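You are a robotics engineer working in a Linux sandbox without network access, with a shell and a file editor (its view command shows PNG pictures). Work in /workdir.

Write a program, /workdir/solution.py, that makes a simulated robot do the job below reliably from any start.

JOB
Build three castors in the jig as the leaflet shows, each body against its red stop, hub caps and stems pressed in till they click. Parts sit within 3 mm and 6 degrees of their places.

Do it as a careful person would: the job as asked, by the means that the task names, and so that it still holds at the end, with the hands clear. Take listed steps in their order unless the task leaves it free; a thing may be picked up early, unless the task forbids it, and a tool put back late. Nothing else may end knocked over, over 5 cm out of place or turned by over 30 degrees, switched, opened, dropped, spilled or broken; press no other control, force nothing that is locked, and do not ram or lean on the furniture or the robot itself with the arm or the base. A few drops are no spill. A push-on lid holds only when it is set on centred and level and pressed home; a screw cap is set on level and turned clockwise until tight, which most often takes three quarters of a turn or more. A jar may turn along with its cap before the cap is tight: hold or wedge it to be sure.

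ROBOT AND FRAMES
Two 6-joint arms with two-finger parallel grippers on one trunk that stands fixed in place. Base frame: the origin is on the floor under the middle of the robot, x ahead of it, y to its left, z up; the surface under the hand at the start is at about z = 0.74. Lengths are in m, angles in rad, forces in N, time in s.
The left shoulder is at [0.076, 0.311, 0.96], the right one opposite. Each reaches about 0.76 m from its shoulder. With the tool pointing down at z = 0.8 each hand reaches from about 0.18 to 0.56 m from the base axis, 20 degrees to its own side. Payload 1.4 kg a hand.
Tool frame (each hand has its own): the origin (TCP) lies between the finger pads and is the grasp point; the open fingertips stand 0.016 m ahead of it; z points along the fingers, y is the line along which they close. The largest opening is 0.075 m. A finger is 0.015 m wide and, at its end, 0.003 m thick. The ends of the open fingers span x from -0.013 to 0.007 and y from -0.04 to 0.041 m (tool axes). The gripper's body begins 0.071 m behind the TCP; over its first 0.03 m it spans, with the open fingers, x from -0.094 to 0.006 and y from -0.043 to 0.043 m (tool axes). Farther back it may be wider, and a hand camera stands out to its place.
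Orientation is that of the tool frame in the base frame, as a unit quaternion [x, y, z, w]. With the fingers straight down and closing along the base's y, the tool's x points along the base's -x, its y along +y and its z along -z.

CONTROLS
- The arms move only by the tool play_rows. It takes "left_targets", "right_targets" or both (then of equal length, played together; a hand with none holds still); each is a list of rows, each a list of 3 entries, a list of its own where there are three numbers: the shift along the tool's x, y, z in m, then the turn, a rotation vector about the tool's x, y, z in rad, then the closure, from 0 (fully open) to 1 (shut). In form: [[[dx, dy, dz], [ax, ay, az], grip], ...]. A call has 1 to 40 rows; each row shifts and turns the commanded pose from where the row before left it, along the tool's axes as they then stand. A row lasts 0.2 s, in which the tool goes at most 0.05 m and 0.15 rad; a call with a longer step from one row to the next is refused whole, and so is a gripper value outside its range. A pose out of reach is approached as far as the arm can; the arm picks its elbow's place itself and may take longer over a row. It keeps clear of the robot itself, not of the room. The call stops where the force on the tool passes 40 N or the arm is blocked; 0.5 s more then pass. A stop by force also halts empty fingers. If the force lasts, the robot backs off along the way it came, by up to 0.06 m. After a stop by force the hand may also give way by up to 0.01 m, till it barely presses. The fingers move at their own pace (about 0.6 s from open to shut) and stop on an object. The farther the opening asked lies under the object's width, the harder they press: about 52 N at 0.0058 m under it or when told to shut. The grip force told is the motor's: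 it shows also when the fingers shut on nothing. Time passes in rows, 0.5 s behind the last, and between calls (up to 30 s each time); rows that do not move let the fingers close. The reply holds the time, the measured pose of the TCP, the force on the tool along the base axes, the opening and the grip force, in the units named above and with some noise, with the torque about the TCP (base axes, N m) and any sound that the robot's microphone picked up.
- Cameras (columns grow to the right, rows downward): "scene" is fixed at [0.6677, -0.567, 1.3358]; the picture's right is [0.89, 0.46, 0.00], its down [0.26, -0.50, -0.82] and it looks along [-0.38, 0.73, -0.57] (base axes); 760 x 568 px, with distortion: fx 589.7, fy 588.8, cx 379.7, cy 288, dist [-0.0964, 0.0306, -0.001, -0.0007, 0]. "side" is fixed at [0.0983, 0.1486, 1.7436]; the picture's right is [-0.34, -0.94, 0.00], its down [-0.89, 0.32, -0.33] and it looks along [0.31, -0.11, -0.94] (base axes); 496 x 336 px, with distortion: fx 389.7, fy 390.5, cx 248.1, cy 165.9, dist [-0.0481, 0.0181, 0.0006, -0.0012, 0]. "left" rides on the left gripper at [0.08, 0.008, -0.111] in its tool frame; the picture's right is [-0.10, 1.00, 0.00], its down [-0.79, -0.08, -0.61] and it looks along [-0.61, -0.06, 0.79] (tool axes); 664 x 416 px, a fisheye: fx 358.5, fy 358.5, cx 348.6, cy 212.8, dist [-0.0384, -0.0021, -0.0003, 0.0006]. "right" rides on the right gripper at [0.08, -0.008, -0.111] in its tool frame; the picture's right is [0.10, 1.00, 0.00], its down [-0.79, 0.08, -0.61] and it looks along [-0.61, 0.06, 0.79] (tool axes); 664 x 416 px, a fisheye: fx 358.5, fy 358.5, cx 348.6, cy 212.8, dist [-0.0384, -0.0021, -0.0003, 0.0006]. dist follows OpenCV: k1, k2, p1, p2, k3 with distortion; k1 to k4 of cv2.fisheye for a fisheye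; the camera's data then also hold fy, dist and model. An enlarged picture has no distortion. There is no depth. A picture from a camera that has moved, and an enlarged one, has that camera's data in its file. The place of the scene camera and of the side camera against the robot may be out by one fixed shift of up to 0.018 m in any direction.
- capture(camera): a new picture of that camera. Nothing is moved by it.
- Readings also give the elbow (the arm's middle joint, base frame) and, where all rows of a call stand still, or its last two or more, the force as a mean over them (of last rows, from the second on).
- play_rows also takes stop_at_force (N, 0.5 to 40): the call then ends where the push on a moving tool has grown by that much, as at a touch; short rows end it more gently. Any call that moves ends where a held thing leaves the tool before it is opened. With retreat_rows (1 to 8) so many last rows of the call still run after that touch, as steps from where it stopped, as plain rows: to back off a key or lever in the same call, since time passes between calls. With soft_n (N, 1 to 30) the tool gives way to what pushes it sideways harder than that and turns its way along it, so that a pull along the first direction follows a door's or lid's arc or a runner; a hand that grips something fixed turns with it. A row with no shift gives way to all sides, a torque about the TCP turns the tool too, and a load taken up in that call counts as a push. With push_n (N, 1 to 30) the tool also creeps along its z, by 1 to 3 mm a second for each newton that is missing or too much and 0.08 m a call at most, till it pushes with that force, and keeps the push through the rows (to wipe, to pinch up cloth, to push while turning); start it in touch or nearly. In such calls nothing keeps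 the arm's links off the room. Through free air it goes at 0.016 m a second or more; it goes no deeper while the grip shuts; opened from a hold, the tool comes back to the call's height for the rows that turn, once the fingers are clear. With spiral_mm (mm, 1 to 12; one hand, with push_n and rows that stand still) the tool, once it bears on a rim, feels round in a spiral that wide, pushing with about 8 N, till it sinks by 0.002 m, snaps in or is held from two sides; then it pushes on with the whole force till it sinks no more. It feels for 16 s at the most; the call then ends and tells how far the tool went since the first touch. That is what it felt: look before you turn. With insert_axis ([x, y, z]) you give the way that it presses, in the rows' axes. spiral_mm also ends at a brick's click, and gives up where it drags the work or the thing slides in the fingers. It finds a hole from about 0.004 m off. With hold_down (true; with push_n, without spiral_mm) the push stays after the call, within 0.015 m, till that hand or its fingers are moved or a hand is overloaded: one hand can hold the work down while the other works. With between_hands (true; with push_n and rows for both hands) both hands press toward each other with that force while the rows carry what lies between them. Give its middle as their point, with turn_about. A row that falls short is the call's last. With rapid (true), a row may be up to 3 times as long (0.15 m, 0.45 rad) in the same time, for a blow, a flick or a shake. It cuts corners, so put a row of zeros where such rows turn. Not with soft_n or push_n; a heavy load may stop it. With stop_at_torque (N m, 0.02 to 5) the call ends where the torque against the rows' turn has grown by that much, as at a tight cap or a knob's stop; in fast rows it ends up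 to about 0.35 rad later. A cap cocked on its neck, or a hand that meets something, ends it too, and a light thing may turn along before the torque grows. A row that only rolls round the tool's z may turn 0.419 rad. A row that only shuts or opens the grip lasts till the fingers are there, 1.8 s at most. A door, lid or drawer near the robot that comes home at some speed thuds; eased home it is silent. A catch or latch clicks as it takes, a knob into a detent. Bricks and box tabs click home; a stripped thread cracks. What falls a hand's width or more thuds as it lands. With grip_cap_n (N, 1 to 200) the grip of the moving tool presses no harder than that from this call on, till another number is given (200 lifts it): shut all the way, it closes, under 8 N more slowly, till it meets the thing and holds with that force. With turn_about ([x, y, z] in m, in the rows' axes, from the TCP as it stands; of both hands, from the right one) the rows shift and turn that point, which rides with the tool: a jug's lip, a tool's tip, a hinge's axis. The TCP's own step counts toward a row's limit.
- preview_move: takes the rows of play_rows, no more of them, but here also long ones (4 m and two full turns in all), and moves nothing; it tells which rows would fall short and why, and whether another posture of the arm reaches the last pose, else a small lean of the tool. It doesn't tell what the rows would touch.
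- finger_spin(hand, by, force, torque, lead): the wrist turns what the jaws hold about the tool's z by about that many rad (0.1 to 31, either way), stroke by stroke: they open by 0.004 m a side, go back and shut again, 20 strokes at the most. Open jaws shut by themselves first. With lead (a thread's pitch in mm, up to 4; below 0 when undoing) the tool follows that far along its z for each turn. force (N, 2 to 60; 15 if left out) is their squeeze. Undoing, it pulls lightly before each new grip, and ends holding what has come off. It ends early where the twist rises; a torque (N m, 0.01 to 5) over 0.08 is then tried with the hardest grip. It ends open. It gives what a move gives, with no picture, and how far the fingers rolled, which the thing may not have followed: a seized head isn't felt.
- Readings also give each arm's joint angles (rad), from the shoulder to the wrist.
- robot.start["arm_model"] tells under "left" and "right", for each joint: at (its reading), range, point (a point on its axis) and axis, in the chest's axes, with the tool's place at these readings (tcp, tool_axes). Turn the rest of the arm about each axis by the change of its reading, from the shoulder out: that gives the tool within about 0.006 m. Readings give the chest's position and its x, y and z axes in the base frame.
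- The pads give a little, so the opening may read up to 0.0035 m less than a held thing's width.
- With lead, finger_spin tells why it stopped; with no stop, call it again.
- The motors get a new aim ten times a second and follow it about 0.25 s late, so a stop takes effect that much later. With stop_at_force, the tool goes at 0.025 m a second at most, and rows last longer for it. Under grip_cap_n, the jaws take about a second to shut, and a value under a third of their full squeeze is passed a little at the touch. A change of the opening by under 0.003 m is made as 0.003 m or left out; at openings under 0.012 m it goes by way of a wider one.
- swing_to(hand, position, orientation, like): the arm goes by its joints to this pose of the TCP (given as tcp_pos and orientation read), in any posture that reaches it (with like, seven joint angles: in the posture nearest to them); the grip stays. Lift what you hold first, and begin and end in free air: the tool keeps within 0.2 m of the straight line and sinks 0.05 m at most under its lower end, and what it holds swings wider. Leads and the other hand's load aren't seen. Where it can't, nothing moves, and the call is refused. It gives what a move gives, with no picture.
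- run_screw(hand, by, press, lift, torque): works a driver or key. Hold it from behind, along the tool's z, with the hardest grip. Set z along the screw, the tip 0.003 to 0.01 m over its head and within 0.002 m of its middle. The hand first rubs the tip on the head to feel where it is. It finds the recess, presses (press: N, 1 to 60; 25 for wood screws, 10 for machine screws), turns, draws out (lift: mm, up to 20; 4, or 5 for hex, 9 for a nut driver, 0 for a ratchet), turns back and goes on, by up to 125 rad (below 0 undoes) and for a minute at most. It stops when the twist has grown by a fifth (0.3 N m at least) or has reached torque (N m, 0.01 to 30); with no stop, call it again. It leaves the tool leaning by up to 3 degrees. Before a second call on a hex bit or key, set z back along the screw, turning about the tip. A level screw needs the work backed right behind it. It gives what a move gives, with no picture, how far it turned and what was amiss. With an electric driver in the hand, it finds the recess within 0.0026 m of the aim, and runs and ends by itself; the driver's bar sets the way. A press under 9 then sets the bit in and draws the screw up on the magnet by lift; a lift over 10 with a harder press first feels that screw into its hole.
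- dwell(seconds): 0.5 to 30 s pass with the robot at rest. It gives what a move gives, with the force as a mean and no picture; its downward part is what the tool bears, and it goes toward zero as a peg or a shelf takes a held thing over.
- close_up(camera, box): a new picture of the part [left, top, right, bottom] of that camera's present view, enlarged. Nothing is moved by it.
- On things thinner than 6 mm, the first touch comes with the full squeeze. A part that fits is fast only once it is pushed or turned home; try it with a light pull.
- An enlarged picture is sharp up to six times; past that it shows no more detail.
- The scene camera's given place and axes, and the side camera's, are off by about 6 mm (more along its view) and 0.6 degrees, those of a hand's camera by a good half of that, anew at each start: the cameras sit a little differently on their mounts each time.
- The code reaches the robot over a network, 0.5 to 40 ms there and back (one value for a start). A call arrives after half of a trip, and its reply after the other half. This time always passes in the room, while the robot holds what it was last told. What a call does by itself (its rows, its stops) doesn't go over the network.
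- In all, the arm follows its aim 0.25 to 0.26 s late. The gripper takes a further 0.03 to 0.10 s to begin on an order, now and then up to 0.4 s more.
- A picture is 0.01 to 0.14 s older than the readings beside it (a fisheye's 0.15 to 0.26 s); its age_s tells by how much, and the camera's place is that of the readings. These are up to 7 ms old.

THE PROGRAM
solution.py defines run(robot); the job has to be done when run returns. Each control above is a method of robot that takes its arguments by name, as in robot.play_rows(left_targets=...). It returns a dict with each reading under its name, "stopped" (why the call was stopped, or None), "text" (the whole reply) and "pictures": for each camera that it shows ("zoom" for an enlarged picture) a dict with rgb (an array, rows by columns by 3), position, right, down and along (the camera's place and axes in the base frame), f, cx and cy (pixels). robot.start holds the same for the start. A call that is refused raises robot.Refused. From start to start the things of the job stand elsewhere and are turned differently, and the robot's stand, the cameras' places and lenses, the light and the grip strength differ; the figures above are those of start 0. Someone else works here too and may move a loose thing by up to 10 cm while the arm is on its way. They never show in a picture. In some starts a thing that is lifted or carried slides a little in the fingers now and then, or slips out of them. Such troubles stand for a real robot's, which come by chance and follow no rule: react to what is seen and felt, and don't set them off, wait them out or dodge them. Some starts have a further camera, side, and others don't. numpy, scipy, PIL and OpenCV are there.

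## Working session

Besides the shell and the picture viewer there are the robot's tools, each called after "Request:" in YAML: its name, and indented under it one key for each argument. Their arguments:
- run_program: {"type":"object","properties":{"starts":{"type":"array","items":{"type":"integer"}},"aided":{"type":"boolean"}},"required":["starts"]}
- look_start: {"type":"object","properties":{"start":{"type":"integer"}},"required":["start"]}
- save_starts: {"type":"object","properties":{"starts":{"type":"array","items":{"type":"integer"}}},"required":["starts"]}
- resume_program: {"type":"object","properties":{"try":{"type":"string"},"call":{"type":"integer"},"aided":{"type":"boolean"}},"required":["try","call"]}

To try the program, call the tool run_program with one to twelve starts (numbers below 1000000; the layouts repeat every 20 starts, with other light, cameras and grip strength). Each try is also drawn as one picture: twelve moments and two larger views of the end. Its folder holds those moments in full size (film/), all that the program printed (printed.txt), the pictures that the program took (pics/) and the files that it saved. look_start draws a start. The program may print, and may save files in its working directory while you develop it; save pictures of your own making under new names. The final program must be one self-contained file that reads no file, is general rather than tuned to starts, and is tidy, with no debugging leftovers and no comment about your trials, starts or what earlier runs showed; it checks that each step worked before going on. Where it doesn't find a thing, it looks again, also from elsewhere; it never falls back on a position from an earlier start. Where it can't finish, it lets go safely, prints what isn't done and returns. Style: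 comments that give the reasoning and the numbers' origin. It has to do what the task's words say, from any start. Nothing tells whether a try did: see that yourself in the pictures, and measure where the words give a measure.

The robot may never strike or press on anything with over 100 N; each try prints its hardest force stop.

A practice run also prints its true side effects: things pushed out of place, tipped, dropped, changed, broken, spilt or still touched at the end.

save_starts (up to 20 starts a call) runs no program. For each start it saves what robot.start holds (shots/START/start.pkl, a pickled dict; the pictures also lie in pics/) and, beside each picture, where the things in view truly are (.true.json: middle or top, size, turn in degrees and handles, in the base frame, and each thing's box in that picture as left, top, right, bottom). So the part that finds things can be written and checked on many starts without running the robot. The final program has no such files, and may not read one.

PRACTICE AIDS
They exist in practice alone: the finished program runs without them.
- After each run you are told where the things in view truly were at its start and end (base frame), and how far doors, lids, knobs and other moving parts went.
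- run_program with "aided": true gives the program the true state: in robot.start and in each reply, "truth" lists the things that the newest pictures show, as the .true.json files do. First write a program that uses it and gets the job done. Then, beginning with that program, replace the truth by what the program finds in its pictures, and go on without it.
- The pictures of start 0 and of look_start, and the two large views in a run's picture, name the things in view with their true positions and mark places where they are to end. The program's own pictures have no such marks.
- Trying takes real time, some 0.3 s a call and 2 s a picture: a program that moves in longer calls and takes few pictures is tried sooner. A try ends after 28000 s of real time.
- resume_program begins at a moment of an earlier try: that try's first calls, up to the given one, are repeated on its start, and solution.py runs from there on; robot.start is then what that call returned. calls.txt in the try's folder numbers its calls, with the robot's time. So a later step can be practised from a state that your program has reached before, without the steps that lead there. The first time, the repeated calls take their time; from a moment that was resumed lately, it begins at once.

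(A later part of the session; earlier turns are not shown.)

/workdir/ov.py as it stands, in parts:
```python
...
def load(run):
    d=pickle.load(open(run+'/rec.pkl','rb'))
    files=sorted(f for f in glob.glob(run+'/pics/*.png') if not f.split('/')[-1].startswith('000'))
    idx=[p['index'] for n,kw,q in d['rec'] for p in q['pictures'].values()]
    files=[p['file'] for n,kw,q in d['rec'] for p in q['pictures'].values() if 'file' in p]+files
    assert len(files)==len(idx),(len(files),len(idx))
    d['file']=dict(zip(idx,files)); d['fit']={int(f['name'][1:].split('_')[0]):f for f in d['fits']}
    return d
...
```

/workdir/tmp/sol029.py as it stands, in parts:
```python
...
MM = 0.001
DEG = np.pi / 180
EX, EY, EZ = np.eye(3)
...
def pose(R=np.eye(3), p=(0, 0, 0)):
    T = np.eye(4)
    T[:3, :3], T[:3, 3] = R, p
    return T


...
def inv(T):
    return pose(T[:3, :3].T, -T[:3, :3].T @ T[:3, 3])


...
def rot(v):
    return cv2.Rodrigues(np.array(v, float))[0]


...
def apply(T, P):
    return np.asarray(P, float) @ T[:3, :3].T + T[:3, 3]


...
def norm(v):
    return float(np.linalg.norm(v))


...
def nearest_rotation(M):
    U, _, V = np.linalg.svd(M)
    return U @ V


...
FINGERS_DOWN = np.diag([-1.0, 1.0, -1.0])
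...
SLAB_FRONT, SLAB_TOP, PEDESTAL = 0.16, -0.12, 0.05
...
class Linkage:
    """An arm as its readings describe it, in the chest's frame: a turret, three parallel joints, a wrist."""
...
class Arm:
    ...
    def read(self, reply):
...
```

```bash
cd /workdir && cat src/55_lookout* src/60_job*
```

```text
# ---------------------------------------------------------------- looking round

COUNTS = {WHEEL: 6, BODY: 3, CAP: 3, STEM: 3, AXLE: 3}
# Where each hand looks to see its half of the bench: x and y in mm, azimuth and slant in degrees.
ROUND = {'right': ((-110, -300, 30, 15), (60, -300, -20, 25), (-40, -170, 0, 10)),
         'left': ((-110, -60, -30, 10), (90, -40, 20, 30), (90, 210, -20, 20), (-100, 210, 20, 5))}


class Lookout:
    """Finds the jig and the parts with the hands' cameras."""

    def __init__(self, robot, bench, hands):
        self.robot, self.bench, self.hands = robot, bench, hands
        self.view = None

    def locate_jig(self):
        """A first guess of the jig's place from whichever camera shows it best."""
        pictures = [Picture(data) for data in self.robot.start['pictures'].values()]
        fits = [(find_jig(p, p.read_pose), p) for p in pictures]
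        fit, picture = max(fits, key=lambda f: f[0].share**2 * f[0].count)
        if fit.share < 0.5:
            raise Trouble('the jig is not to be seen')
        T = picture.read_pose @ fit.T
        jig = flat(*T[:2, 3], TABLE_Z + BOARD, heading(T[:3, 0]))
        for arm in self.bench.arms:
            arm.calibration = Calibration(arm.linkage, inv(jig) @ arm.chest, arm.calibration.mount)

    def viewpoint(self, arm, target, distance, azimuth=0.0, slant=15 * DEG):
        """Cost and angles of a pose that shows the target in the clear band over the fingertips, about as wished."""
        sight = np.array([-np.sin(20 * DEG), 0, np.cos(20 * DEG)])
        obstacles = self.bench.obstacles(arm, others=False)
        options = []
        for turn, tilt in itertools.product(np.arange(-120, 121, 15) * DEG, np.arange(-30, 51, 8) * DEG):
            R = rot(EZ * turn) @ rot(-EY * tilt) @ FINGERS_DOWN
            tool = pose(R, target - R @ (sight * distance + arm.calibration.mount[:3, 3]))
            a = arm.solve(tool, 0.15)
            if a is not None and arm.linkage.off_body(a) > 15 * MM:
                options.append((wrap(turn - azimuth)**2 + 6 * (tilt + 20 * DEG - slant)**2, a, tool))
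        for cost, a, tool in sorted(options, key=lambda o: o[0]):
            if tool[2, 3] > 0.11 and clearance(self.bench.hand(arm, tool, WIDEST), obstacles, 0.025) >= 0.025:
                return cost, a
        return np.inf, None

    def look(self, target, azimuth=0.0, slant=25 * DEG, distance=0.27, arms=None):
        """A view of the target from the hand that suits best, or None. Shut, the fingers hide least."""
        options = [(*self.viewpoint(arm, target, distance, azimuth, slant), arm) for arm in arms or self.bench.arms]
        _, a, arm = min(options, key=lambda o: o[0] + 0.6 * (o[2] is not self.hands.working))
        if a is None:
            return None
        self.hands.use(arm)
        self.bench.travel(arm, a, 0.0)
        self.view = View(self.bench, arm)
        return self.view

    def calibrate(self, arm):
        """Finds the camera's place on the hand by the fingers, and the arm's errors by the jig."""
        self.hands.use(arm)
        calibration, own = arm.calibration, np.sign(arm.linkage.foot[1])
        for target in ((-0.03, 0, 0), (-0.06, own * 0.08, 0), (-0.1, own * 0.15, 0)):
            a = self.viewpoint(arm, np.array(target), 0.30, slant=25 * DEG)[1]
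            if a is None:
                continue
            self.bench.travel(arm, a, WIDEST)
            view = View(self.bench, arm)
            view.pictures.append(view.take(apply(view.camera @ inv(calibration.mount), OPEN_FINGERS.samples[:, :3])))
            mount = calibration.mount
            fingers = Fit(view.pictures, OPEN_FINGERS, inv(mount), adjoint(mount) @ spread(3.5 * MM, 0.3 * DEG))
            jig = find_jig(view.pictures[0], view.pictures[0].read_pose, view.hand)
            note('fingers', view, fingers, gap(mount, inv(fingers.T)) * 1e3)  # DEV
            note('jig', view, jig)  # DEV
            if fingers.share > 0.5 and jig.share > 0.55:
                back = adjoint(fingers.T)
                calibration.sightings.clear()
                calibration.set_mount(inv(fingers.T), back @ (fingers.cov + spread(0.2 * MM, 0.1 * DEG)**2) @ back.T)
                view.anchor(jig, learn=True)
                return
        raise Trouble(f'the {arm.side} camera does not show the jig')

    def confirm(self, thing):
        """Whether a doubtful find is borne out by a close-up, for which the hand goes nearer if need be."""
        if self.view is None or not self.view.shows(thing):
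            self.look(thing.middle(), slant=30 * DEG)
        if self.view is None:
            return False
        clear = clearness(self.view.enlarged(thing).resting(thing, 4 * MM))
        note('confirm', thing.shape.name, clear, thing.T[:3, 3].round(3) * 1e3)  # DEV
        return clear > 0.52

    def missing(self, shape):
        return COUNTS[shape] - sum(thing.shape is shape for thing in self.bench.things)

    def find(self, views, shapes, area=SEARCHED):
        """Adds to the bench what is missing of these shapes and shows in the views."""
        views, bench = [view for view in views if view is not None], self.bench
        for shape in shapes:
            for lie, yaws in LIES[shape]:
                doubts = 0
                for clear, thing in candidates(bench, views, shape, lie, yaws, area) if self.missing(shape) else []:
                    others = [item for other in bench.standing() for item in other.solids()]
                    if self.missing(shape) and doubts < 3 and clearance(thing.solids(), others, 0.0) > -2 * MM:
                        if clear > 0.72 or self.confirm(thing):
                            bench.things.append(thing)
                        else:
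                            doubts += 1

    def search(self, shapes, rounds=3):
        """Looks over the whole bench; while something is missing, again from other sides."""
        for turn, more in ((0, 0), (-45, 15), (45, 15))[:rounds]:
            if not any(self.missing(shape) for shape in shapes):
                break
            views = []
            for arm in self.bench.arms[::-1]:
                if not arm.calibration.sightings:
                    self.calibrate(arm)
                for x, y, azimuth, slant in ROUND[arm.side]:
                    views.append(self.look(np.array([x, y, 0]) * MM, (azimuth + turn) * DEG, (slant + more) * DEG, 0.28, [arm]))
            self.find(views, shapes)

    def search_near(self, shape, where):
        """A part that was moved or dropped is within some 12 cm of where it was."""
        x, y = np.clip(where[:2], (-0.17, -0.36), (0.15, 0.3))
        views = [self.look(np.array([x + dx, y, 0]), azimuth * DEG, slant * DEG, 0.29)
                 for dx, azimuth, slant in ((0.04, -25, 25), (-0.03, 25, 10))]
        self.find(views, [shape], np.r_[where[0] + np.array([-0.13, 0.13]), where[1] + np.array([-0.13, 0.13])])

# ---------------------------------------------------------------- the job

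# The leaflet's order, and the height at which each part ends over the board.
LEVELS = np.cumsum([NEST_FLOOR, WHEEL_HEIGHT, BODY_HEIGHT, WHEEL_HEIGHT])
AXLE_TIP = PLATE + AXLE_LENGTH
STEPS = [(AXLE, PLATE), (WHEEL, LEVELS[0]), (BODY, LEVELS[1]), (WHEEL, LEVELS[2]), (CAP, LEVELS[3] + 1.2 * MM), (STEM, None)]
IN_SOCKET = CRADLED.copy()      # lies as in its cradle, but has no forks under it
# Where parts may be set down between two grips (mm): the strip before the jig, which both arms reach, and its sides.
STRIP = [(x, y) for y in (-40, -90, 10, 60, -130, 110) for x in (-115, -145)]
SIDES = [(-10, -205), (-50, -205), (40, -205), (-20, 210), (-90, 210)]


class Job:
    def __init__(self, robot):
        self.arms = [Arm(robot, side) for side in ('left', 'right')]
        self.bench = Bench(self.arms)
        self.hands = Hands(self.bench)
        self.lookout = Lookout(robot, self.bench, self.hands)
        self.castors, self.faults = [[], [], []], []
        self.started = None        # a part that was left at the nest and has yet to be seen home
        self.clicks_before, self.pushes, self.searches = 0, 0, Counter()

    def seat(self, nest):
        """The seat for the next part of this castor."""
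        castor = self.castors[nest]
        shape, level = STEPS[len(castor)]
        if shape is STEM:
            return Socket(castor[2])
        T = flat(0, (nest - 1) * PITCH, level)
        if shape is AXLE:
            return Seat(T, -EZ, NEST_FLOOR - PLATE, 1.5 * MM)
        # The first wheel is let go with the fingertips just over the ring, and sinks the last 2.5 mm.
        # The body goes down turned 4 degrees away from its stop, lest it land on it.
        seat = Seat(T, -EZ, AXLE_TIP - level, (2 if shape is WHEEL else 1.4) * MM,
                    let_go=2.5 * MM * (len(castor) == 1), turn=-4 * DEG * (shape is BODY))
        seat.target[:2] = apply(castor[0].T, EZ * AXLE_LENGTH)[:2]
        return seat

    def loose(self, shape):
        return [thing for thing in self.bench.things if thing.shape is shape and thing.nest is None]

    def clicked(self):
        return sum(arm.clicks for arm in self.arms) > self.clicks_before

    # -- getting a part within reach

    def places(self, thing, lie):
        """Level frames for the thing on the first few free spots."""
        others = [item for t in self.bench.standing() if t is not thing for item in t.solids() + t.forks()]
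        spots = [np.array([x, y, 0]) * MM for x, y in (SIDES + STRIP if thing.shape is BODY else STRIP + SIDES)]
        free = [spot for spot in spots if clearance([(drum(40, 0, 20), shift(*spot))], others, 0.02) >= 0.02]
        yaws = np.arange(0, 360, 30) if lie is not UPRIGHT else (0, -30, 30, -60, 60) if thing.shape is BODY else (0,)
        middle = corners(thing.solids(lie)).mean(0) * [1, 1, 0]
        return [flat(*spot, yaw * DEG) @ shift(*-middle) for spot in free[:5] for yaw in yaws]

    def detour(self, thing, takes, seat):
        """The cost and first leg (way, place, lie) of the best route by one stop on the board, or else by two."""
        hands, routes = self.hands, []
        ready = STEM_LYING if thing.shape is STEM else UPRIGHT
        stops = [(hands.way_in(thing, hands.takes(thing, place @ ready), seat), place) for place in self.places(thing, ready)]
        stops = [(way.cost, place) for way, place in stops if way is not None]
        for cost, place in stops:
            first = hands.transfer(thing, takes, place @ ready)
            if first is not None:
                routes.append((first.cost + cost, first, place, ready))
        for place in self.places(thing, thing.lie) if not routes and thing.lie is not CRADLED else []:
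            first = hands.transfer(thing, takes, place @ thing.lie)
            onward = hands.takes(thing, place @ thing.lie) if first is not None else {}
            for cost, stop in stops:
                second = hands.transfer(thing, onward, stop @ ready)
                if second is not None:
                    routes.append((first.cost + second.cost + cost, first, place, thing.lie))
        return cheapest(routes)

    def choose(self, shape, nest):
        """The part that is easiest to bring to the nest, and the way. If none has a good one, one is moved first."""
        hands, seat = self.hands, self.seat(nest)
        for _ in range(4):
            loose = [(thing, hands.takes(thing, thing.settled())) for thing in self.loose(shape)]
            ways = [(way.cost, thing, way) for thing, takes in loose for way in [hands.way_in(thing, takes, seat)] if way]
            note('ways', shape.name, nest, ' '.join('%s%.1f' % (w.arm.side[0], c) for c, _, w in ways))  # DEV
            direct = cheapest(ways)
            # Costs over 7 come from a joint near its end or a tight squeeze between neighbours.
            if direct and direct[0] < 7:
                return direct[1:]
            route = cheapest([(*route, thing) for thing, takes in loose for route in [self.detour(thing, takes, seat)] if route])
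            if direct and (not route or direct[0] < route[0] + 2):
                return direct[1:]
            if not route:
                break
            _, way, place, lie, thing = route
            note('detour', route[0], way.arm.side, thing.T[:3, 3] * 1e3, place[:3, 3] * 1e3, heading(place[:3, 0]) / DEG, lie is UPRIGHT)  # DEV
            hands.pick(thing, way)
            hands.set_down(way.arm, way.leave, place, lie)
        raise Trouble(f'no {shape.name} can be brought to the nest')

    # -- fitting a part

    def insert(self, shape, nest):
        bench, hands, castor = self.bench, self.hands, self.castors[nest]
        if not self.loose(shape) and self.searches[shape] < 2:
            self.searches[shape] += 1
            self.lookout.search([shape])
        if not self.loose(shape):
            raise Hopeless(f'no {shape.name} is to be found')
        thing, way = self.choose(shape, nest)
        hands.pick(thing, way)
        self.clicks_before, self.pushes = sum(arm.clicks for arm in self.arms), 0
        arm, seat = way.arm, self.seat(nest)
        hands.hover(arm, way.leave, seat.approach)
        view = View(bench, arm)
        view.add(hands.surroundings(arm, seat))
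        hands.look_at_held(arm, view)
        if castor:
            view.resting(castor[2 if shape is STEM else 0], 0.6 * MM, 2 * DEG)
        self.drive(arm, hands.enter(arm, self.seat(nest).seen_in(view), way.leave))

    def drive(self, arm, seat):
        """Takes a started part the rest of the way and lets go. Whether it sits is for the next look to tell."""
        self.started = arm.held
        if seat.depth > 10 * MM:
            self.hands.slide_home(arm, seat)
        if arm.held.shape is CAP:
            self.hands.press(arm, seat)
        self.hands.let_go(arm)

    def look_at(self, nest, azimuth):
        return self.lookout.look(np.array([-0.015, (nest - 1) * PITCH, 0.04]), azimuth * DEG, 40 * DEG)

    def shortfall(self, nest, view):
        """How far the started part is from home, or None if the view does not show it on its way in."""
        thing, castor, seat = self.started, self.castors[nest], self.seat(nest)
        lie = IN_SOCKET if thing.shape is STEM else UPRIGHT
        view.add(corners(thing.solids(seat.T) + [item for part in castor for item in part.solids()]))
        root = spread((0.8 + 1.2 * np.abs(seat.direction)) * MM, np.array([1.5, 1.5, 4]) * DEG)
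        for short in np.arange(0, max(seat.depth - 3 * MM, MM), 6 * MM):
            fit = view.fit(thing, moved(seat.T, -seat.direction * short), root)
            off = apply(fit.seen, seat.mouth) - apply(seat.T, seat.mouth)
            short = -off @ seat.direction
            askew = norm(fit.seen[:3, 2] - seat.T[:3, 2])
            note('sitting', thing.shape.name, clearness(fit), off * 1e3, askew / DEG, gap(seat.T, fit.seen)[5] / DEG)  # DEV
            if clearness(fit) > 0.42 and norm(off + short * seat.direction) < 3.5 * MM and askew < 5 * DEG:
                # Pictures tell the height to a millimetre or so; whatever is stuck stands out by much more.
                short = short if short > 2.5 * MM else 0.0
                thing.rest(moved(seat.T, -seat.direction * short) @ inv(lie), lie)
                for part in [thing] + castor[:3:2]:
                    view.resting(part, 0.7 * MM, 3 * DEG)
                return short
        return None

    def drive_again(self, nest):
        """Takes hold of a part that is stuck on its way in, where it is."""
        thing = self.started
        way = cheapest([Way(cost, arm, grip, tool, tool) for arm, holds in self.hands.takes(thing, thing.settled()).items()
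                        for grip, (cost, tool) in holds.items()])
        if way is None:
            raise Trouble(f'the {thing.shape.name} cannot be taken hold of again')
        self.hands.take_hold(thing, way)
        self.drive(way.arm, self.seat(nest))

    def off_stop(self, nest, view):
        """Whether the body shows a gap to its red stop; 0.9 mm are 1.7 degrees, twice what pictures err by."""
        body = self.castors[nest][2]
        seen = view is not None and view.enlarged(body).resting(body, 0.6 * MM, 3 * DEG)
        note('off stop', bool(seen), 2.5 - apply(body.T, (2 * MM, -30 * MM, 0))[0] * 1e3, heading(body.T[:3, 0]) / DEG)  # DEV
        return bool(seen) and 2.5 * MM - apply(body.T, (2 * MM, -30 * MM, 0))[0] > 0.9 * MM

    def advance(self, nest):
        """One try at getting the next part of this castor home. Says whether it is."""
        shape = STEPS[len(self.castors[nest])][0]
        if self.started is None:
            self.insert(shape, nest)
        thing, short = self.started, None
        for azimuth in (None, 0, -35):
            view = View(self.bench, self.hands.working) if azimuth is None else self.look_at(nest, azimuth)
            short = view and self.shortfall(nest, view)
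            if short is not None:
                break
        else:
            raise Lost(thing)
        if shape is STEM:
            while self.pushes < 4 and not self.clicked():
                self.pushes += 1
                self.hands.clamp(thing, (0.6 if self.pushes % 2 else 1.5) * MM)
        elif self.pushes < 3 and (not self.clicked() if shape is CAP else short > 0):
            self.pushes += 1
            self.drive_again(nest)
            return False
        if shape in (CAP, STEM) and not self.clicked():
            self.faults.append(f'the {shape.name} of castor {nest + 1} was not heard to click')
        elif shape not in (CAP, STEM) and short > 0:
            raise Hopeless('it sticks on its way in')
        thing.nest, self.started = nest, None
        self.castors[nest].append(thing)
        return True

    # -- when things go wrong

    def recover(self, trouble, nest):
        """Empties the hand safely, and finds again what has been lost."""
        hands, arm = self.hands, self.hands.working
        lost = trouble.thing if isinstance(trouble, Lost) else None
        arm.get_in_step()
        if arm.held is not None:
            thing, seat = arm.held, self.seat(nest)
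            thing.T = arm.tool() @ arm.grasp
            off = apply(thing.T, seat.mouth) - seat.target
            if not hands.holding(arm):
                arm.held = None
                arm.rise(30 * MM)
                # A part that left the fingers over its seat may have dropped into it.
                self.started, lost = (thing, None) if norm(np.cross(off, seat.direction)) < 10 * MM else (None, thing)
            elif off @ seat.direction > 2 * MM and norm(np.cross(off, seat.direction)) < 4 * MM:
                self.started = thing
                hands.let_go(arm)
            else:
                self.started = None
                self.put_aside(arm)
        if lost in self.bench.things:
            self.started = None if lost is self.started else self.started
            self.bench.things.remove(lost)
            self.lookout.search_near(lost.shape, lost.T[:3, 3])

    def put_aside(self, arm):
        """Sets the held part down on a free spot, lying as nearly as may be as it is held."""
        thing, options = arm.held, []
        thing.T = arm.tool() @ arm.grasp
        obstacles = self.bench.obstacles(arm, others=False)
        for lie in {AXLE: (UPRIGHT, AXLE_LYING), STEM: (STEM_LYING,)}.get(thing.shape, (UPRIGHT,)):
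            for place, turn in itertools.product(self.places(thing, lie), np.arange(-60, 61, 30) * DEG):
                # The deep grip on a stem would bring the fingertips down before it.
                for above in (0, 3 * MM)[:1 + (thing.shape is STEM)]:
                    tool = self.hands.bringing(arm, flat(0, 0, 0, turn) @ arm.tool(), moved(place @ lie, EZ * above))
                    cost = self.hands.hold_cost(arm, tool, arm.opening + 2 * RELEASE_ROOM, BEND_TO_TAKE, obstacles)
                    if cost is not None:
                        options.append((cost + 3 * norm(gap(arm.tool(), tool)[3:]), tool, place, lie))
        if options:
            return self.hands.set_down(arm, *cheapest(options)[1:])
        # Held too far askew for that, it is brought down as it is, and has to be found anew.
        for place in self.places(thing, UPRIGHT):
            tool = moved(arm.tool(), place[:3, 3] - thing.middle())
            tool[2, 3] += 2 * MM - corners(self.bench.hand(arm, tool, arm.opening))[:, 2].min()
            if self.hands.hold_cost(arm, tool, arm.opening + 2 * RELEASE_ROOM, BEND_TO_TAKE, obstacles) is not None:
                self.hands.hover(arm, tool, EZ * 25 * MM)
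                arm.glide(tool, 4 * MM)
                self.hands.let_go(arm)
                raise Lost(thing)
        raise Hopeless(f'there is no place to put the {thing.shape.name} down')

    def add_part(self, nest):
        trouble, self.started = None, None
        for _ in range(12):
            try:
                if trouble is not None:
                    self.recover(trouble, nest)
                trouble = None
                if self.advance(nest):
                    return
            except Hopeless:
                raise
            except Trouble as new:
                note('TROUBLE', repr(new))  # DEV
                trouble, arm = new, self.hands.working
                self.hands.failures[arm, arm.grip] += 0.3 if isinstance(new, Lost) else 1
        raise Hopeless(str(trouble or 'it does not stay in its place'))

    # -- the whole

    def build(self):
        self.lookout.locate_jig()
        self.hands.park(self.arms[0])
        self.lookout.search(list(COUNTS))
        for step, (shape, _) in enumerate(STEPS):
            for nest, castor in enumerate(self.castors):
                if len(castor) == step:
                    try:
                        self.add_part(nest)
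                        note('DONE', shape.name, nest, self.hands.working.reply['time_s'])  # DEV
                    except Hopeless as trouble:
                        self.faults.append(f'castor {nest + 1} lacks its {shape.name} and all after it: {trouble}')
                        self.empty_hands()

    def inspect(self):
        """Work on one castor may have swung the body of its neighbour; the vice draws it back to its stop."""
        for nest, castor in enumerate(self.castors):
            for tries_left in (2, 1, 0) if len(castor) == len(STEPS) else ():
                if not self.off_stop(nest, self.look_at(nest, 0)):
                    break
                if tries_left:
                    castor[-1].rest(Socket(castor[2]).T @ inv(IN_SOCKET), IN_SOCKET)
                    self.hands.clamp(castor[-1], 0.6 * MM)
                else:
                    self.faults.append(f'the body of castor {nest + 1} is not against its stop')

    def empty_hands(self):
        for arm in self.arms:
            if arm.held is not None and self.hands.holding(arm):
                self.put_aside(arm)
            arm.held = None

    def withdraw(self):
        if self.hands.working is not None:
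            self.hands.park(self.hands.working)


def run(robot):
    job = Job(robot)
    for stage in (job.build, job.inspect, job.empty_hands, job.withdraw):
        try:
            stage()
        except Trouble as trouble:
            job.faults.append(str(trouble))
    for fault in job.faults:
        print('Not done:', fault)
```

```bash
cd /workdir && cat src/20_vision* src/25_search*; cat build.sh; ls; cat x10* 2>/dev/null | head -60
```

```text
# ---------------------------------------------------------------- pictures

class Picture:
    def __init__(self, data):
        self.rgb = np.asarray(data['rgb'], np.float32)
        self.height, self.width = self.rgb.shape[:2]
        self.read_pose = pose(nearest_rotation(np.column_stack([data[k] for k in ('right', 'down', 'along')])),
                              data['position'])
        self.f = np.array([data['f'], data.get('fy', data['f'])])
        self.centre = np.array([data['cx'], data['cy']])
        self.model, self.k = data.get('model'), data.get('dist')
        # Steel mirrors what it lies on and may stand out by a mere 5 %. Enlarged, surfaces are
        # smooth enough for such a step to count, as far as the picture's grain allows.
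        log = cv2.GaussianBlur(np.log(self.rgb[::4] + 10), (5, 1), 1.2)
        grain = np.median(np.abs(log[:, 4:] - log[:, :-4]).max(2))
        self.faint = EDGE_STEP[ANY] if self.model else np.clip(6 * grain, 0.07, EDGE_STEP[ANY])

    def project(self, P):
        """Pixels of points given in the camera's frame (right, down, along)."""
        x, y, z, k = P[..., 0], P[..., 1], P[..., 2], self.k
        if self.model == 'fisheye':
            r = np.hypot(x, y) + 1e-12
            t = np.minimum(np.arctan2(r, z), 1.6)
            s = t * (1 + t**2 * (k[0] + t**2 * (k[1] + t**2 * (k[2] + t**2 * k[3])))) / r
            x, y = x * s, y * s
        else:
            x, y = x / np.maximum(z, MM), y / np.maximum(z, MM)
            if self.model == 'radial':
                r2 = x * x + y * y
                s = 1 + r2 * (k[0] + r2 * (k[1] + r2 * k[4]))
                x, y = (x * s + 2 * k[2] * x * y + k[3] * (r2 + 2 * x * x),
                        y * s + k[2] * (r2 + 2 * y * y) + 2 * k[3] * x * y)
        return np.stack([x, y], -1) * self.f + self.centre

    def rays(self, pixels):
        m = (np.asarray(pixels, float) - self.centre) / self.f
        guess = m.copy()
        for _ in range(10):
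            if self.model == 'fisheye':
                t = np.linalg.norm(guess, axis=-1, keepdims=True)
                ray = np.concatenate([unit(guess) * np.sin(t), np.cos(t)], -1)
            else:
                ray = np.concatenate([guess, np.ones_like(guess[..., :1])], -1)
            guess += m - (self.project(ray) - self.centre) / self.f
        return unit(ray)

    def shows(self, P, border=4):
        u = self.project(P)
        inside = ((u >= border) & (u < [self.width - border, self.height - border])).all(-1)
        # The fisheye's image circle ends about 61 degrees off its axis.
        return inside & (unit(P)[..., 2] > np.cos(60 * DEG))

    def sample(self, pixels):
        grid = np.ascontiguousarray(pixels, np.float32)
        return cv2.remap(self.rgb, grid, None, cv2.INTER_LINEAR, borderMode=cv2.BORDER_REPLICATE)


def hidden(P, cover, margin=0.7 * MM):
    """Which points (camera frame) lie behind any of the (solid, pose in the camera frame) pairs."""
    out = np.zeros(len(P), bool)
    rays, depth = unit(P), np.linalg.norm(P, axis=1)
    for solid, T in cover:
        c, reach = apply(T, solid.middle), solid.radius + margin
        along = rays @ c
        near = ~out & (c @ c - along**2 < reach**2) & (along - reach < depth) & (along + reach > 0)
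        if near.any():
            back = inv(T)
            out[near] = solid.blocks(back[:3, 3], apply(back, P[near]), margin)
    return out


def visible_edges(picture, shape, T, cover, border=4):
    """The shape's edges in this picture: points, pixels, outward normals in the picture, kinds, groups."""
    eye = inv(T)[:3, 3]
    P, along, out, kind, group = shape.edges(eye, norm(eye) / picture.f[0] / MM)
    C = apply(T, P)
    keep = picture.shows(C, border)
    keep[keep] = ~hidden(C[keep], cover)
    P, C, along, out = P[keep], C[keep], along[keep] @ T[:3, :3].T, out[keep] @ T[:3, :3].T
    u = picture.project(C)
    tangent = unit(picture.project(C + 0.1 * MM * along) - u)
    normal = tangent[:, ::-1] * [-1, 1]
    normal *= np.where(((picture.project(C + 0.1 * MM * out) - u) * normal).sum(1) < 0, -1, 1)[:, None]
    return P, u, normal, kind[keep], group[keep]


def edge_candidates(picture, u, normal, kind, reach):
    """For each sample the few best colour steps along its normal: their offsets and merits (0 to 1)."""
    s = np.arange(-np.ceil(reach) - 3, np.ceil(reach) + 3.1, 0.5)
    line = u[:, None] + s[:, None] * normal[:, None]
    tangent = (normal[:, ::-1] * [-1, 1])[:, None]
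    colour = sum(picture.sample(line + k * tangent) for k in (-1.2, 0, 1.2)) / 3
    colour = cv2.GaussianBlur(colour, (9, 1), 1.2)
    # The place is taken from the plain slope, since that of the logarithm leans to the dark side.
    slope = np.linalg.norm(np.gradient(colour, axis=1), axis=2)
    log = np.log(colour + 10)
    step = np.roll(log, 4, 1) - np.roll(log, -4, 1)
    merit = np.where((kind == ANY)[:, None], np.abs(step).max(2), np.einsum('nkc,nc->nk', step, EDGE_WEIGHTS[kind]))
    before, after = np.roll(slope, 1, 1), np.roll(slope, -1, 1)
    peak = (slope >= before) & (slope > after) & (np.abs(s) <= reach)
    merit = np.where(peak, np.maximum(merit / np.where(kind == ANY, picture.faint, EDGE_STEP[kind])[:, None] - 0.2, 0), 0)
    offset = s + 0.25 * (before - after) / np.minimum(before - 2 * slope + after, -1e-6)
    best = np.argsort(-merit, axis=1)[:, :5]
    return np.take_along_axis(offset, best, 1), np.tanh(1.5 * np.take_along_axis(merit, best, 1))


class Fit:
    """A shape's pose in the camera's frame, fitted to the edges in pictures taken from one place.

    T is the pose, cov its covariance (own frame), count the number of edge samples that should
    show and share the part of them that is borne out by the pictures.
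    """

    def __init__(self, pictures, shape, guess, root, cover=()):
        self.pictures, self.shape, self.guess, self.root, self.cover = pictures, shape, guess, root, cover
        self.T, self.cov, self.count, self.share = guess, root @ root.T, 0, 0.0
        self.borne, self.groups = np.zeros(0), np.zeros(0, int)
        z = np.zeros(root.shape[1])
        doubt = np.eye(len(z))
        for stage in range(5):
            found = self.search(z, doubt, 2.5)
            if found is None:
                return
            J, offset, merit, blur = found
            starts = [(z, max(blur / 4, 1.0))]
            if blur > 2.5:
                # The pose is unsure by more than the edges lie apart: set out from the best of many tries.
                tries = np.random.default_rng(stage).normal(size=(300, len(z))) @ doubt.T * 1.2
                width = max(blur / 3, 1.5)
                few = slice(None, None, max(1, len(J) // 150))
                agreed = self.agreement(offset[few] - (tries @ J[few].T)[..., None], merit[few], width).sum(1)
                starts += [(z + tries[i], width) for i in np.argsort(-agreed)[:5]]
            results = [self.settle(J, offset + (J @ z)[:, None], merit, z0, width, max(0.6, blur / 8))
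                       for z0, width in starts]
            _, new, information = max(results, key=lambda r: r[0])
            step = np.abs(J @ (new - z)).max()
            z, doubt = new, doubt * min(0.4, 1.0 / blur if step < 4 else 0.4)
            if blur < 2.5 and step < 0.7:
                break
        found = self.search(z, doubt * 0, 2.5)
        if found is not None:
            self.T, self.cov = guess @ nudge(root @ z), root @ np.linalg.inv(information) @ root.T
            # The same without the guess, for what the pictures tell by themselves.
            self.own_cov = root @ np.linalg.inv(information - 0.999 * np.eye(len(z))) @ root.T
            self.borne = self.agreement(found[1], found[2], 1.0)
            self.count, self.share = len(self.borne), float(self.borne.mean())

    def __bool__(self):
        """Whether the thing is there: where it is not, grain and shadows bear out a third of its edges at most."""
        return self.count >= 20 and self.share > 0.42

    @staticmethod
    def agreement(residual, merit, width):
        return (merit * np.exp(-0.5 * (residual / width)**2)).max(-1)

    def search(self, z, doubt, least):
        T = self.guess @ nudge(self.root @ z)
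        parts, groups, blur = [], [], 0.0
        for picture in self.pictures:
            P, u, normal, kind, group = visible_edges(picture, self.shape, T, self.cover)
            if len(P) < 4:
                continue
            J = np.column_stack([((picture.project(apply(T @ nudge(e), P)) - u) * normal).sum(1)
                                 for e in np.eye(6) * 1e-5]) / 1e-5 @ self.root
            sd = np.percentile(np.linalg.norm(J @ doubt, axis=1), 80)
            parts.append((J, *edge_candidates(picture, u, normal, kind, min(least + 2.5 * sd, 45))))
            groups.append(group)
            blur = max(blur, min(sd, 18))
        if sum(map(len, groups)) < 12:
            return None
        self.groups = np.concatenate(groups)
        return (*[np.vstack(p) for p in zip(*parts)], blur)

    def settle(self, J, offset, merit, z, width, final):
        """Least squares in which each sample leans to its nearest good candidate, ever more narrowly."""
        # Neighbouring samples err alike, so all of them together count as 60 free ones at most.
        worth = min(1.0, 60 / len(J))
        for w in np.r_[np.geomspace(max(width, final), final, 6), final, final]:
            residual = offset - (J @ z)[:, None]
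            lean = merit * np.exp(-0.5 * (residual / (1.5 * w))**2)
            lean /= lean.sum(1, keepdims=True) + 0.15
            scale = worth / min(w, 1.5)**2
            information = scale * (J.T * lean.sum(1)) @ J + np.eye(len(z))
            z = z + np.linalg.solve(information, scale * J.T @ (lean * residual).sum(1) - z)
        score = worth * self.agreement(offset - (J @ z)[:, None], merit, 1.5 * final).sum() - 0.25 * z @ z
        return score, z, information



def clearness(*fits):
    """How well these fits bear a thing out, as a whole and in its least clear feature."""
    fits = [fit for fit in fits if fit.count >= 20]
    if not fits:
        return 0.0
    borne, groups = np.concatenate([fit.borne for fit in fits]), np.concatenate([fit.groups for fit in fits])
    return float(min([borne.mean()] + [1.6 * borne[groups == g].mean() for g in set(groups) if (groups == g).sum() > 7]))


# ---------------------------------------------------------------- searching

TABLE_Z = 0.74    # in the base frame, as the task gives it; only the first search leans on it


def ground_grid(x0, x1, y0, y1, step, z):
    x, y = np.meshgrid(np.arange(x0, x1, step), np.arange(y0, y1, step))
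    return np.stack([x, y, np.full_like(x, z)], -1)


def peaks(score, count, apart):
    """Index pairs of the highest spots of a map, at least so many cells apart."""
    score, out = score.copy(), []
    for _ in range(count):
        i, j = np.unravel_index(np.argmax(score), score.shape)
        out.append((i, j))
        score[max(i - apart, 0):i + apart + 1, max(j - apart, 0):j + apart + 1] = -np.inf
    return out


def find_jig(picture, camera, cover=()):
    """The best Fit of the jig anywhere in a picture whose camera is roughly at this base frame pose."""
    step = 3 * MM
    grid = ground_grid(0.1, 0.9, -0.55, 0.65, step, TABLE_Z + BOARD + PLATE + 6 * MM)
    P = apply(inv(camera), grid)
    colour = np.log(picture.sample(picture.project(P)) + 10)
    blue = np.clip(colour[..., 2] - colour[..., 0], 0, 1) * picture.shows(P)
    r = np.hypot(*np.mgrid[-14:15, -14:15]) * step / MM

    def mean(low, high):
        band = ((r >= low) & (r < high)).astype(np.float32)
        return cv2.filter2D(blue.astype(np.float32), -1, band / band.sum())

    # A nest is a blue ring, round a bare middle, on a bare plate; a blue floor has neither.
    ring = cv2.dilate(np.clip(mean(13, 28) - 0.75 * mean(33, 42) - 0.25 * mean(0, 8), 0, None), np.ones((3, 3)))
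    yaws = np.arange(-90, 90, 4) * DEG
    rows = []
    for yaw in yaws:
        d = np.array([-np.sin(yaw), np.cos(yaw)]) * PITCH / step
        rows.append(sum(np.sqrt(cv2.warpAffine(ring, np.c_[np.eye(2), k * d], ring.shape[::-1])) for k in (-1, 0, 1)))
    rows = np.array(rows)
    fits = []
    for i, j in peaks(rows.max(0), 3, 12):
        for about in (0, np.pi):
            guess = inv(camera) @ flat(*grid[i, j, :2], TABLE_Z + BOARD, yaws[rows[:, i, j].argmax()] + about)
            depth = np.r_[unit(inv(guess)[:3, 3]) * 15 * MM, 0, 0, 0]
            fits.append(Fit([picture], JIG, guess, np.c_[spread(3 * MM, 2.5 * DEG), depth], cover))
    return max(fits, key=lambda f: f.share**2 * f.count)
#!/bin/sh
# build.sh [experiment]  |  build.sh final
if [ "$1" = final ]; then cat src/*.py | grep -v '# DEV$' > solution.py
else cat src/*.py dev/hooks.py dev/$1.py > solution.py; fi
python3 -m py_compile solution.py
__pycache__
all.sh
ba.py
body.py
body2.py
body3.py
build.sh
c1.py
c2.py
c3.py
dev
e.py
ed.py
f1.py
f2.py
f3.py
f4.py
f5.py
f6.py
f7.py
f8.py
g1.py
g2.py
g3.py
geo.py
jl.py
k1.py
lagdump.py
lg.sh
lib.py
mont.py
ov.py
p1.py
p2.py
p3.py
p4.py
p5.py
p6.py
p7.py
pics
plan.py
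plan2.py
replay.py
rp2.py
runs
shots
solution.py
src
src_v1
start0
t1.py
tmp
tr.py
v1.py
v2.py
world.py
```

```bash
cd /workdir && cat dev/x10.py; cat dev/x0.py; cat dev/hooks.py; cat plan2.py; cat lg.sh; cat ed.py; ls dev
```

```text
def main(robot):
    arm=Arm(robot,'left'); arm.get_in_step()
    arm.follow([arm.linkage.inverse(pose(rot(EY*0.2)@FINGERS_DOWN,(0.32,0.25,-0.08)))])
    out=[]
    for tilt,z,(y,spin),op in [*itertools.product((-8,-20,-32,-44),(0.755,0.775,0.795,0.82),((0.18,0),(0.30,0),(0.3,30)),(0.1,)),*itertools.product((-20,),(0.775,),((0.18,0),),(0.1,0.5,1.0))]:
        R=rot(EZ*spin*DEG)@rot(-EY*tilt*DEG)@FINGERS_DOWN
        A=inv(arm.chest)@pose(R,(0.24,y,z))
        path=[moved(A,EX*0.04)]+[moved(A,-EX*0.002*k) for k in range(39)]
        rows=[];C=arm.command
        for T in path:
            rows.append([*gap(C,T).reshape(2,3).tolist(),op]); C=T
        r=robot._r.preview_move(left_targets=rows)
        import re
        m=re.search(r'[Rr]ows? (\d+)',r['text']); k=int(m.group(1)) if m else 0
        a=arm.linkage.inverse(path[max(k-1,0)])
        say(tilt,z,y,spin,op,'x %.0f'%(path[k-1][0,3]*1e3),'model %.0f'%(arm.linkage.off_body(a)*1e3) if a is not None else '', 'body' in r['text'][:200])
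    say(r['text'])
run=wrapped(main)
main=run
run=wrapped(main)

import pickle, time, traceback, os
np.set_printoptions(suppress=True, linewidth=200, precision=2)
LOG=[]; REC=[]; NPIC=[0]; OUT=os.environ.get('NOTE_DIR','.')
def say(*a):
    LOG.append('%3d '%len(REC)+' '.join(('%.2f'%x if isinstance(x,(float,np.floating)) else str(x)) for x in a))
def note(what,*a):
    if a and isinstance(a[0],View):
        view,fit=a[:2]; pic=fit.pictures[-1]; NPIC[0]+=1; name='o%03d_%s'%(NPIC[0],fit.shape.name)
        d=gap(fit.guess,fit.T)
        say('  ',what,name,'n',fit.count,'share',fit.share,'moved',d[:3]*1e3,d[3:]/DEG,*a[2:])
        FITS.append(dict(name=name,what=what,pics=[p.index for p in fit.pictures],guess=fit.guess,root=fit.root,T=fit.T,camera=view.camera,share=fit.share,
                         cover=[(SOLIDS.index(s) if s in SOLIDS else -1,T) for s,T in fit.cover]))
    else: say(what,*a)
FITS=[]; RESUME=None
SOLIDS=[s for sh in (JIG,WHEEL,BODY,AXLE,CAP,STEM) for s in sh.solids]+JIG.rings+FINGERS[-1]+FINGERS[1]+PALM+JIG.walls
_pi=Picture.__init__
def _init(self,data):
    _pi(self,data); self.index=data.get('index')
Picture.__init__=_init
class Recorder:
    def __init__(self,robot): self._r=robot; self.start=robot.start; self.Refused=robot.Refused
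    def __getattr__(self,name):
        def call(**kw):
            r=getattr(self._r,name)(**kw)
            for p in (r.get('pictures') or {}).values(): p['index']=len(REC)+1
            q={k:v for k,v in r.items() if k not in('pictures',)}
            q['pictures']={c:{k:v for k,v in p.items() if k!='rgb'} for c,p in (r.get('pictures') or {}).items()}
            REC.append((name,kw,q))
            if r.get('stopped'): say('STOPPED',r['stopped'])
            for line in r['text'].split('\n'):
                if ':' not in line or 'out of reach' in line or not line.startswith(('left','right','time','chest')):
                    if name not in('capture','close_up') and line.strip(): say('TEXT',line[:200])
            return r
        return call
def finish(robot):
    open(OUT+'/log.txt','w').write('\n'.join(LOG)+'\n')
    pickle.dump(dict(start=robot.start,rec=REC,fits=FITS),open(OUT+'/rec.pkl','wb'))
def wrapped(main):
    def run(robot):
        r=Recorder(Replay(*RESUME,robot) if RESUME else robot); t0=time.process_time()
        try: main(r)
        except Exception:
            say(traceback.format_exc()); print(traceback.format_exc()[-900:])
        say('cpu',time.process_time()-t0); finish(r)
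    return run
class Reached(BaseException): pass
class Replay:
    """Serves the first calls from an earlier try's record, then hands over to the live robot."""
    def __init__(self,folder,upto=None,live=None,stop=False):
        import glob,json
        d=pickle.load(open(folder+'/rec.pkl','rb')); self.start=d['start']; self.rec=d['rec'][:upto]; self.i=0; self.live=live; self.stop=stop
        self.Refused=live.Refused if live is not None else RuntimeError
        self.files=iter(d.get('files') or sorted(f for f in glob.glob(folder+'/pics/*.png') if not f.split('/')[-1].startswith('000')))
    def __getattr__(self,name):
        def call(**kw):
            if self.i>=len(self.rec):
                if self.live is None: raise Reached()
                return getattr(self.live,name)(**kw)
            n,k,q=self.rec[self.i]; self.i+=1
            assert n==name,('replay',self.i,n,name)
            q=dict(q); q['pictures']={c:dict(p,file=f,rgb=cv2.imread(f)[:,:,::-1].copy()) for (c,p),f in zip(q['pictures'].items(),self.files)}
            return q
        return call
exec(open('/workdir/world.py').read())
def note(*a): pass
for s in map(int,sys.argv[1:]):
    job=world(s); H=job.hands; out=[]
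    def pick(thing,way): H.working=way.arm; H.cur=thing; H.take=way.take
    def set_down(arm,tool,place,lie):
        t=H.cur; out.append('[%s %s->%s %s yaw%.0f tilt %.0f/%.0f]'%(arm.side[0],(t.T[:2,3]*1e3).round().astype(int),(place[:2,3]*1e3).round().astype(int),'up' if lie is UPRIGHT else 'lie',heading(place[:3,0])/DEG,np.arccos(-H.take[2,2])/DEG,np.arccos(-tool[2,2])/DEG)); t.rest(place,lie)
    H.pick,H.set_down=pick,set_down; H.working=job.arms[0]; t0=time.time()
    for shape,_ in STEPS:
        out.append('|'+shape.name[0].upper())
        for nest in (0,1,2):
            try: t,w=job.choose(shape,nest)
            except Trouble as e: out.append('FAIL'); t=job.loose(shape)[0]
            else: out.append('%s%.1f'%(w.arm.side[0],w.cost)+('*' if shape is AXLE and t.lie is not UPRIGHT else '')+('/%.0f'%(np.arccos(-w.take[2,2])/DEG) if shape in(BODY,STEM) else '')); H.working=w.arm
            seat=job.seat(nest)
            t.rest(seat.T@inv(IN_SOCKET),IN_SOCKET) if shape is STEM else t.rest(seat.T,UPRIGHT); t.nest=nest; job.castors[nest].append(t)
            if shape is STEM:
                c=[H.hold_cost(arm,H.vice(t,tl*DEG),WIDEST,BEND_TO_TAKE,job.bench.obstacles(arm,t,False)) for arm in job.arms for tl in(4,7,10,13,16)]
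                out.append('v%.1f'%min([x for x in c if x is not None],default=99))
    print(s,' '.join(out),' %.0fs'%(time.time()-t0),flush=True)
#!/bin/sh
# lg.sh run : digest
grep -v ' jig o\| fit o\| held o\|candidate\|fingers o' runs/$1/log.txt | cut -c1-${2:-140}
def edit(f,*pairs):
    s=open(f).read()
    for a,b in zip(pairs[::2],pairs[1::2]):
        assert s.count(a)==1,(s.count(a),a)
        s=s.replace(a,b)
    open(f,'w').write(s)
def between(f,a,b,new):
    s=open(f).read(); i=s.index(a); j=s.index(b,i) if b else len(s)
    open(f,'w').write(s[:i]+new+s[j:])
base.py
cam.py
e1.py
e2.py
e3.py
e4.py
e5.py
e6.py
hooks.py
x0.py
x1.py
x10.py
x2.py
x3.py
x4.py
x5.py
x6.py
x7.py
x8.py
x9.py
```

```bash
cd /workdir && cat > k2.py <<'EOF'
import glob,pickle
src=''.join(open(f).read() for f in sorted(glob.glob('/workdir/src/*.py')))
exec(src)
st=pickle.load(open('runs/031_start34/rec.pkl','rb'))['start']
L=Linkage(st['arm_model']['left']); chest=pose(nearest_rotation(np.transpose(st['chest axes'])), st['chest position'])
print(L.foot, chest[:3,3])
rows=[l.split() for l in open('runs/031_start34/log.txt')][:48]
zs={'0.76':.755,'0.78':.775,'0.80':.795,'0.82':.82}
B=np.array([(80,0,-111),(7,41,16),(7,-41,16),(-13,41,16),(-13,-41,16),(8,43,-71),(8,-43,-71),(7,41,-27),(7,-41,-27)])*MM
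for r in rows:
    tilt,z,y,spin,x=float(r[1]),zs[r[2]],float(r[3]),float(r[4]),float(r[7])/1e3
    R=rot(EZ*spin*DEG)@rot(-EY*tilt*DEG)@FINGERS_DOWN
    A=inv(chest)@pose(R,(x,y,z)); P=apply(A,B)
    slab=np.linalg.norm(np.maximum(P[:,::2]-[SLAB_FRONT,SLAB_TOP],0),axis=1); ped=np.linalg.norm(P[:,:2]-L.foot[:2],axis=1)-PEDESTAL
    print(tilt,z,y,spin,x,r[-1],'cam %.0f %.0f'%(slab[0]*1e3,ped[0]*1e3),'tip %.0f'%((P[1:5,0].min()-.16)*1e3),'corner %.0f'%(slab[5:7].min()*1e3),'mid %.0f z %.0f'%((P[7:,0].min()-.16)*1e3,P[7:,2].min()*1e3+960))
EOF
python3 k2.py
```

```text
[0.06 0.3  0.  ] [2.0e-04 0.0e+00 9.6e-01]
-8.0 0.755 0.18 0.0 0.164 False cam 36 76 tip -5 corner 6 mid 1 z 783
-8.0 0.755 0.3 0.0 0.184 True cam 36 10 tip 15 corner 26 mid 20 z 783
-8.0 0.755 0.3 30.0 0.19 True cam 36 31 tip 1 corner 10 mid 6 z 783
-8.0 0.775 0.18 0.0 0.166 True cam 56 77 tip -3 corner 10 mid 3 z 803
-8.0 0.775 0.3 0.0 0.176 True cam 56 2 tip 7 corner 19 mid 12 z 803
-8.0 0.775 0.3 30.0 0.19 True cam 56 31 tip 1 corner 12 mid 6 z 803
-8.0 0.795 0.18 0.0 0.168 True cam 76 78 tip -1 corner 28 mid 5 z 823
-8.0 0.795 0.3 0.0 0.2 True cam 76 26 tip 31 corner 49 mid 36 z 823
-8.0 0.795 0.3 30.0 0.19 True cam 76 31 tip 1 corner 28 mid 6 z 823
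-8.0 0.82 0.18 0.0 0.168 True cam 101 78 tip -1 corner 52 mid 5 z 848
-8.0 0.82 0.3 0.0 0.206 True cam 101 32 tip 37 corner 70 mid 42 z 848
-8.0 0.82 0.3 30.0 0.196 True cam 101 37 tip 7 corner 54 mid 12 z 848
-20.0 0.755 0.18 0.0 0.164 False cam 47 87 tip -8 corner 20 mid 6 z 783
-20.0 0.755 0.3 0.0 0.164 False cam 47 16 tip -8 corner 20 mid 6 z 783
-20.0 0.755 0.3 30.0 0.18 True cam 47 39 tip -11 corner 13 mid 1 z 783
-20.0 0.775 0.18 0.0 0.164 False cam 67 87 tip -8 corner 21 mid 6 z 803
-20.0 0.775 0.3 0.0 0.166 True cam 67 18 tip -6 corner 23 mid 8 z 803
-20.0 0.775 0.3 30.0 0.182 True cam 67 41 tip -9 corner 15 mid 3 z 803
-20.0 0.795 0.18 0.0 0.168 True cam 87 89 tip -4 corner 35 mid 10 z 823
-20.0 0.795 0.3 0.0 0.174 True cam 87 26 tip 2 corner 39 mid 16 z 823
-20.0 0.795 0.3 30.0 0.186 True cam 87 45 tip -5 corner 31 mid 7 z 823
-20.0 0.82 0.18 0.0 0.172 True cam 112 91 tip -0 corner 57 mid 14 z 848
-20.0 0.82 0.3 0.0 0.18 True cam 112 32 tip 8 corner 61 mid 22 z 848
-20.0 0.82 0.3 30.0 0.19 True cam 112 49 tip -1 corner 54 mid 11 z 848
-32.0 0.755 0.18 0.0 0.164 False cam 52 103 tip -11 corner 35 mid 12 z 782
-32.0 0.755 0.3 0.0 0.164 False cam 52 45 tip -11 corner 35 mid 12 z 782
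-32.0 0.755 0.3 30.0 0.174 True cam 52 56 tip -19 corner 19 mid 0 z 782
-32.0 0.775 0.18 0.0 0.164 False cam 72 103 tip -11 corner 35 mid 12 z 802
-32.0 0.775 0.3 0.0 0.164 False cam 72 45 tip -11 corner 35 mid 12 z 802
-32.0 0.775 0.3 30.0 0.18 True cam 73 62 tip -13 corner 25 mid 6 z 802
-32.0 0.795 0.18 0.0 0.168 True cam 92 105 tip -7 corner 43 mid 16 z 822
-32.0 0.795 0.3 0.0 0.168 True cam 92 49 tip -7 corner 43 mid 16 z 822
-32.0 0.795 0.3 30.0 0.188 True cam 94 70 tip -5 corner 38 mid 14 z 822
-32.0 0.82 0.18 0.0 0.174 True cam 117 109 tip -1 corner 63 mid 22 z 847
-32.0 0.82 0.3 0.0 0.174 True cam 117 55 tip -1 corner 63 mid 22 z 847
-32.0 0.82 0.3 30.0 0.192 True cam 119 74 tip -1 corner 58 mid 18 z 847
-44.0 0.755 0.18 0.0 0.164 False cam 56 122 tip -12 corner 47 mid 17 z 779
-44.0 0.755 0.3 0.0 0.164 False cam 56 73 tip -12 corner 47 mid 17 z 779
-44.0 0.755 0.3 30.0 0.164 False cam 54 71 tip -31 corner 20 mid -5 z 779
-44.0 0.775 0.18 0.0 0.164 False cam 74 122 tip -12 corner 47 mid 17 z 799
-44.0 0.775 0.3 0.0 0.164 False cam 74 73 tip -12 corner 47 mid 17 z 799
-44.0 0.775 0.3 30.0 0.174 True cam 77 81 tip -21 corner 30 mid 5 z 799
-44.0 0.795 0.18 0.0 0.168 True cam 94 125 tip -8 corner 53 mid 21 z 819
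-44.0 0.795 0.3 0.0 0.168 True cam 94 77 tip -8 corner 53 mid 21 z 819
-44.0 0.795 0.3 30.0 0.188 True cam 101 95 tip -7 corner 45 mid 19 z 819
-44.0 0.82 0.18 0.0 0.174 True cam 120 129 tip -2 corner 68 mid 27 z 844
-44.0 0.82 0.3 0.0 0.174 True cam 120 83 tip -2 corner 68 mid 27 z 844
-44.0 0.82 0.3 30.0 0.194 True cam 126 101 tip -1 corner 62 mid 25 z 844
```

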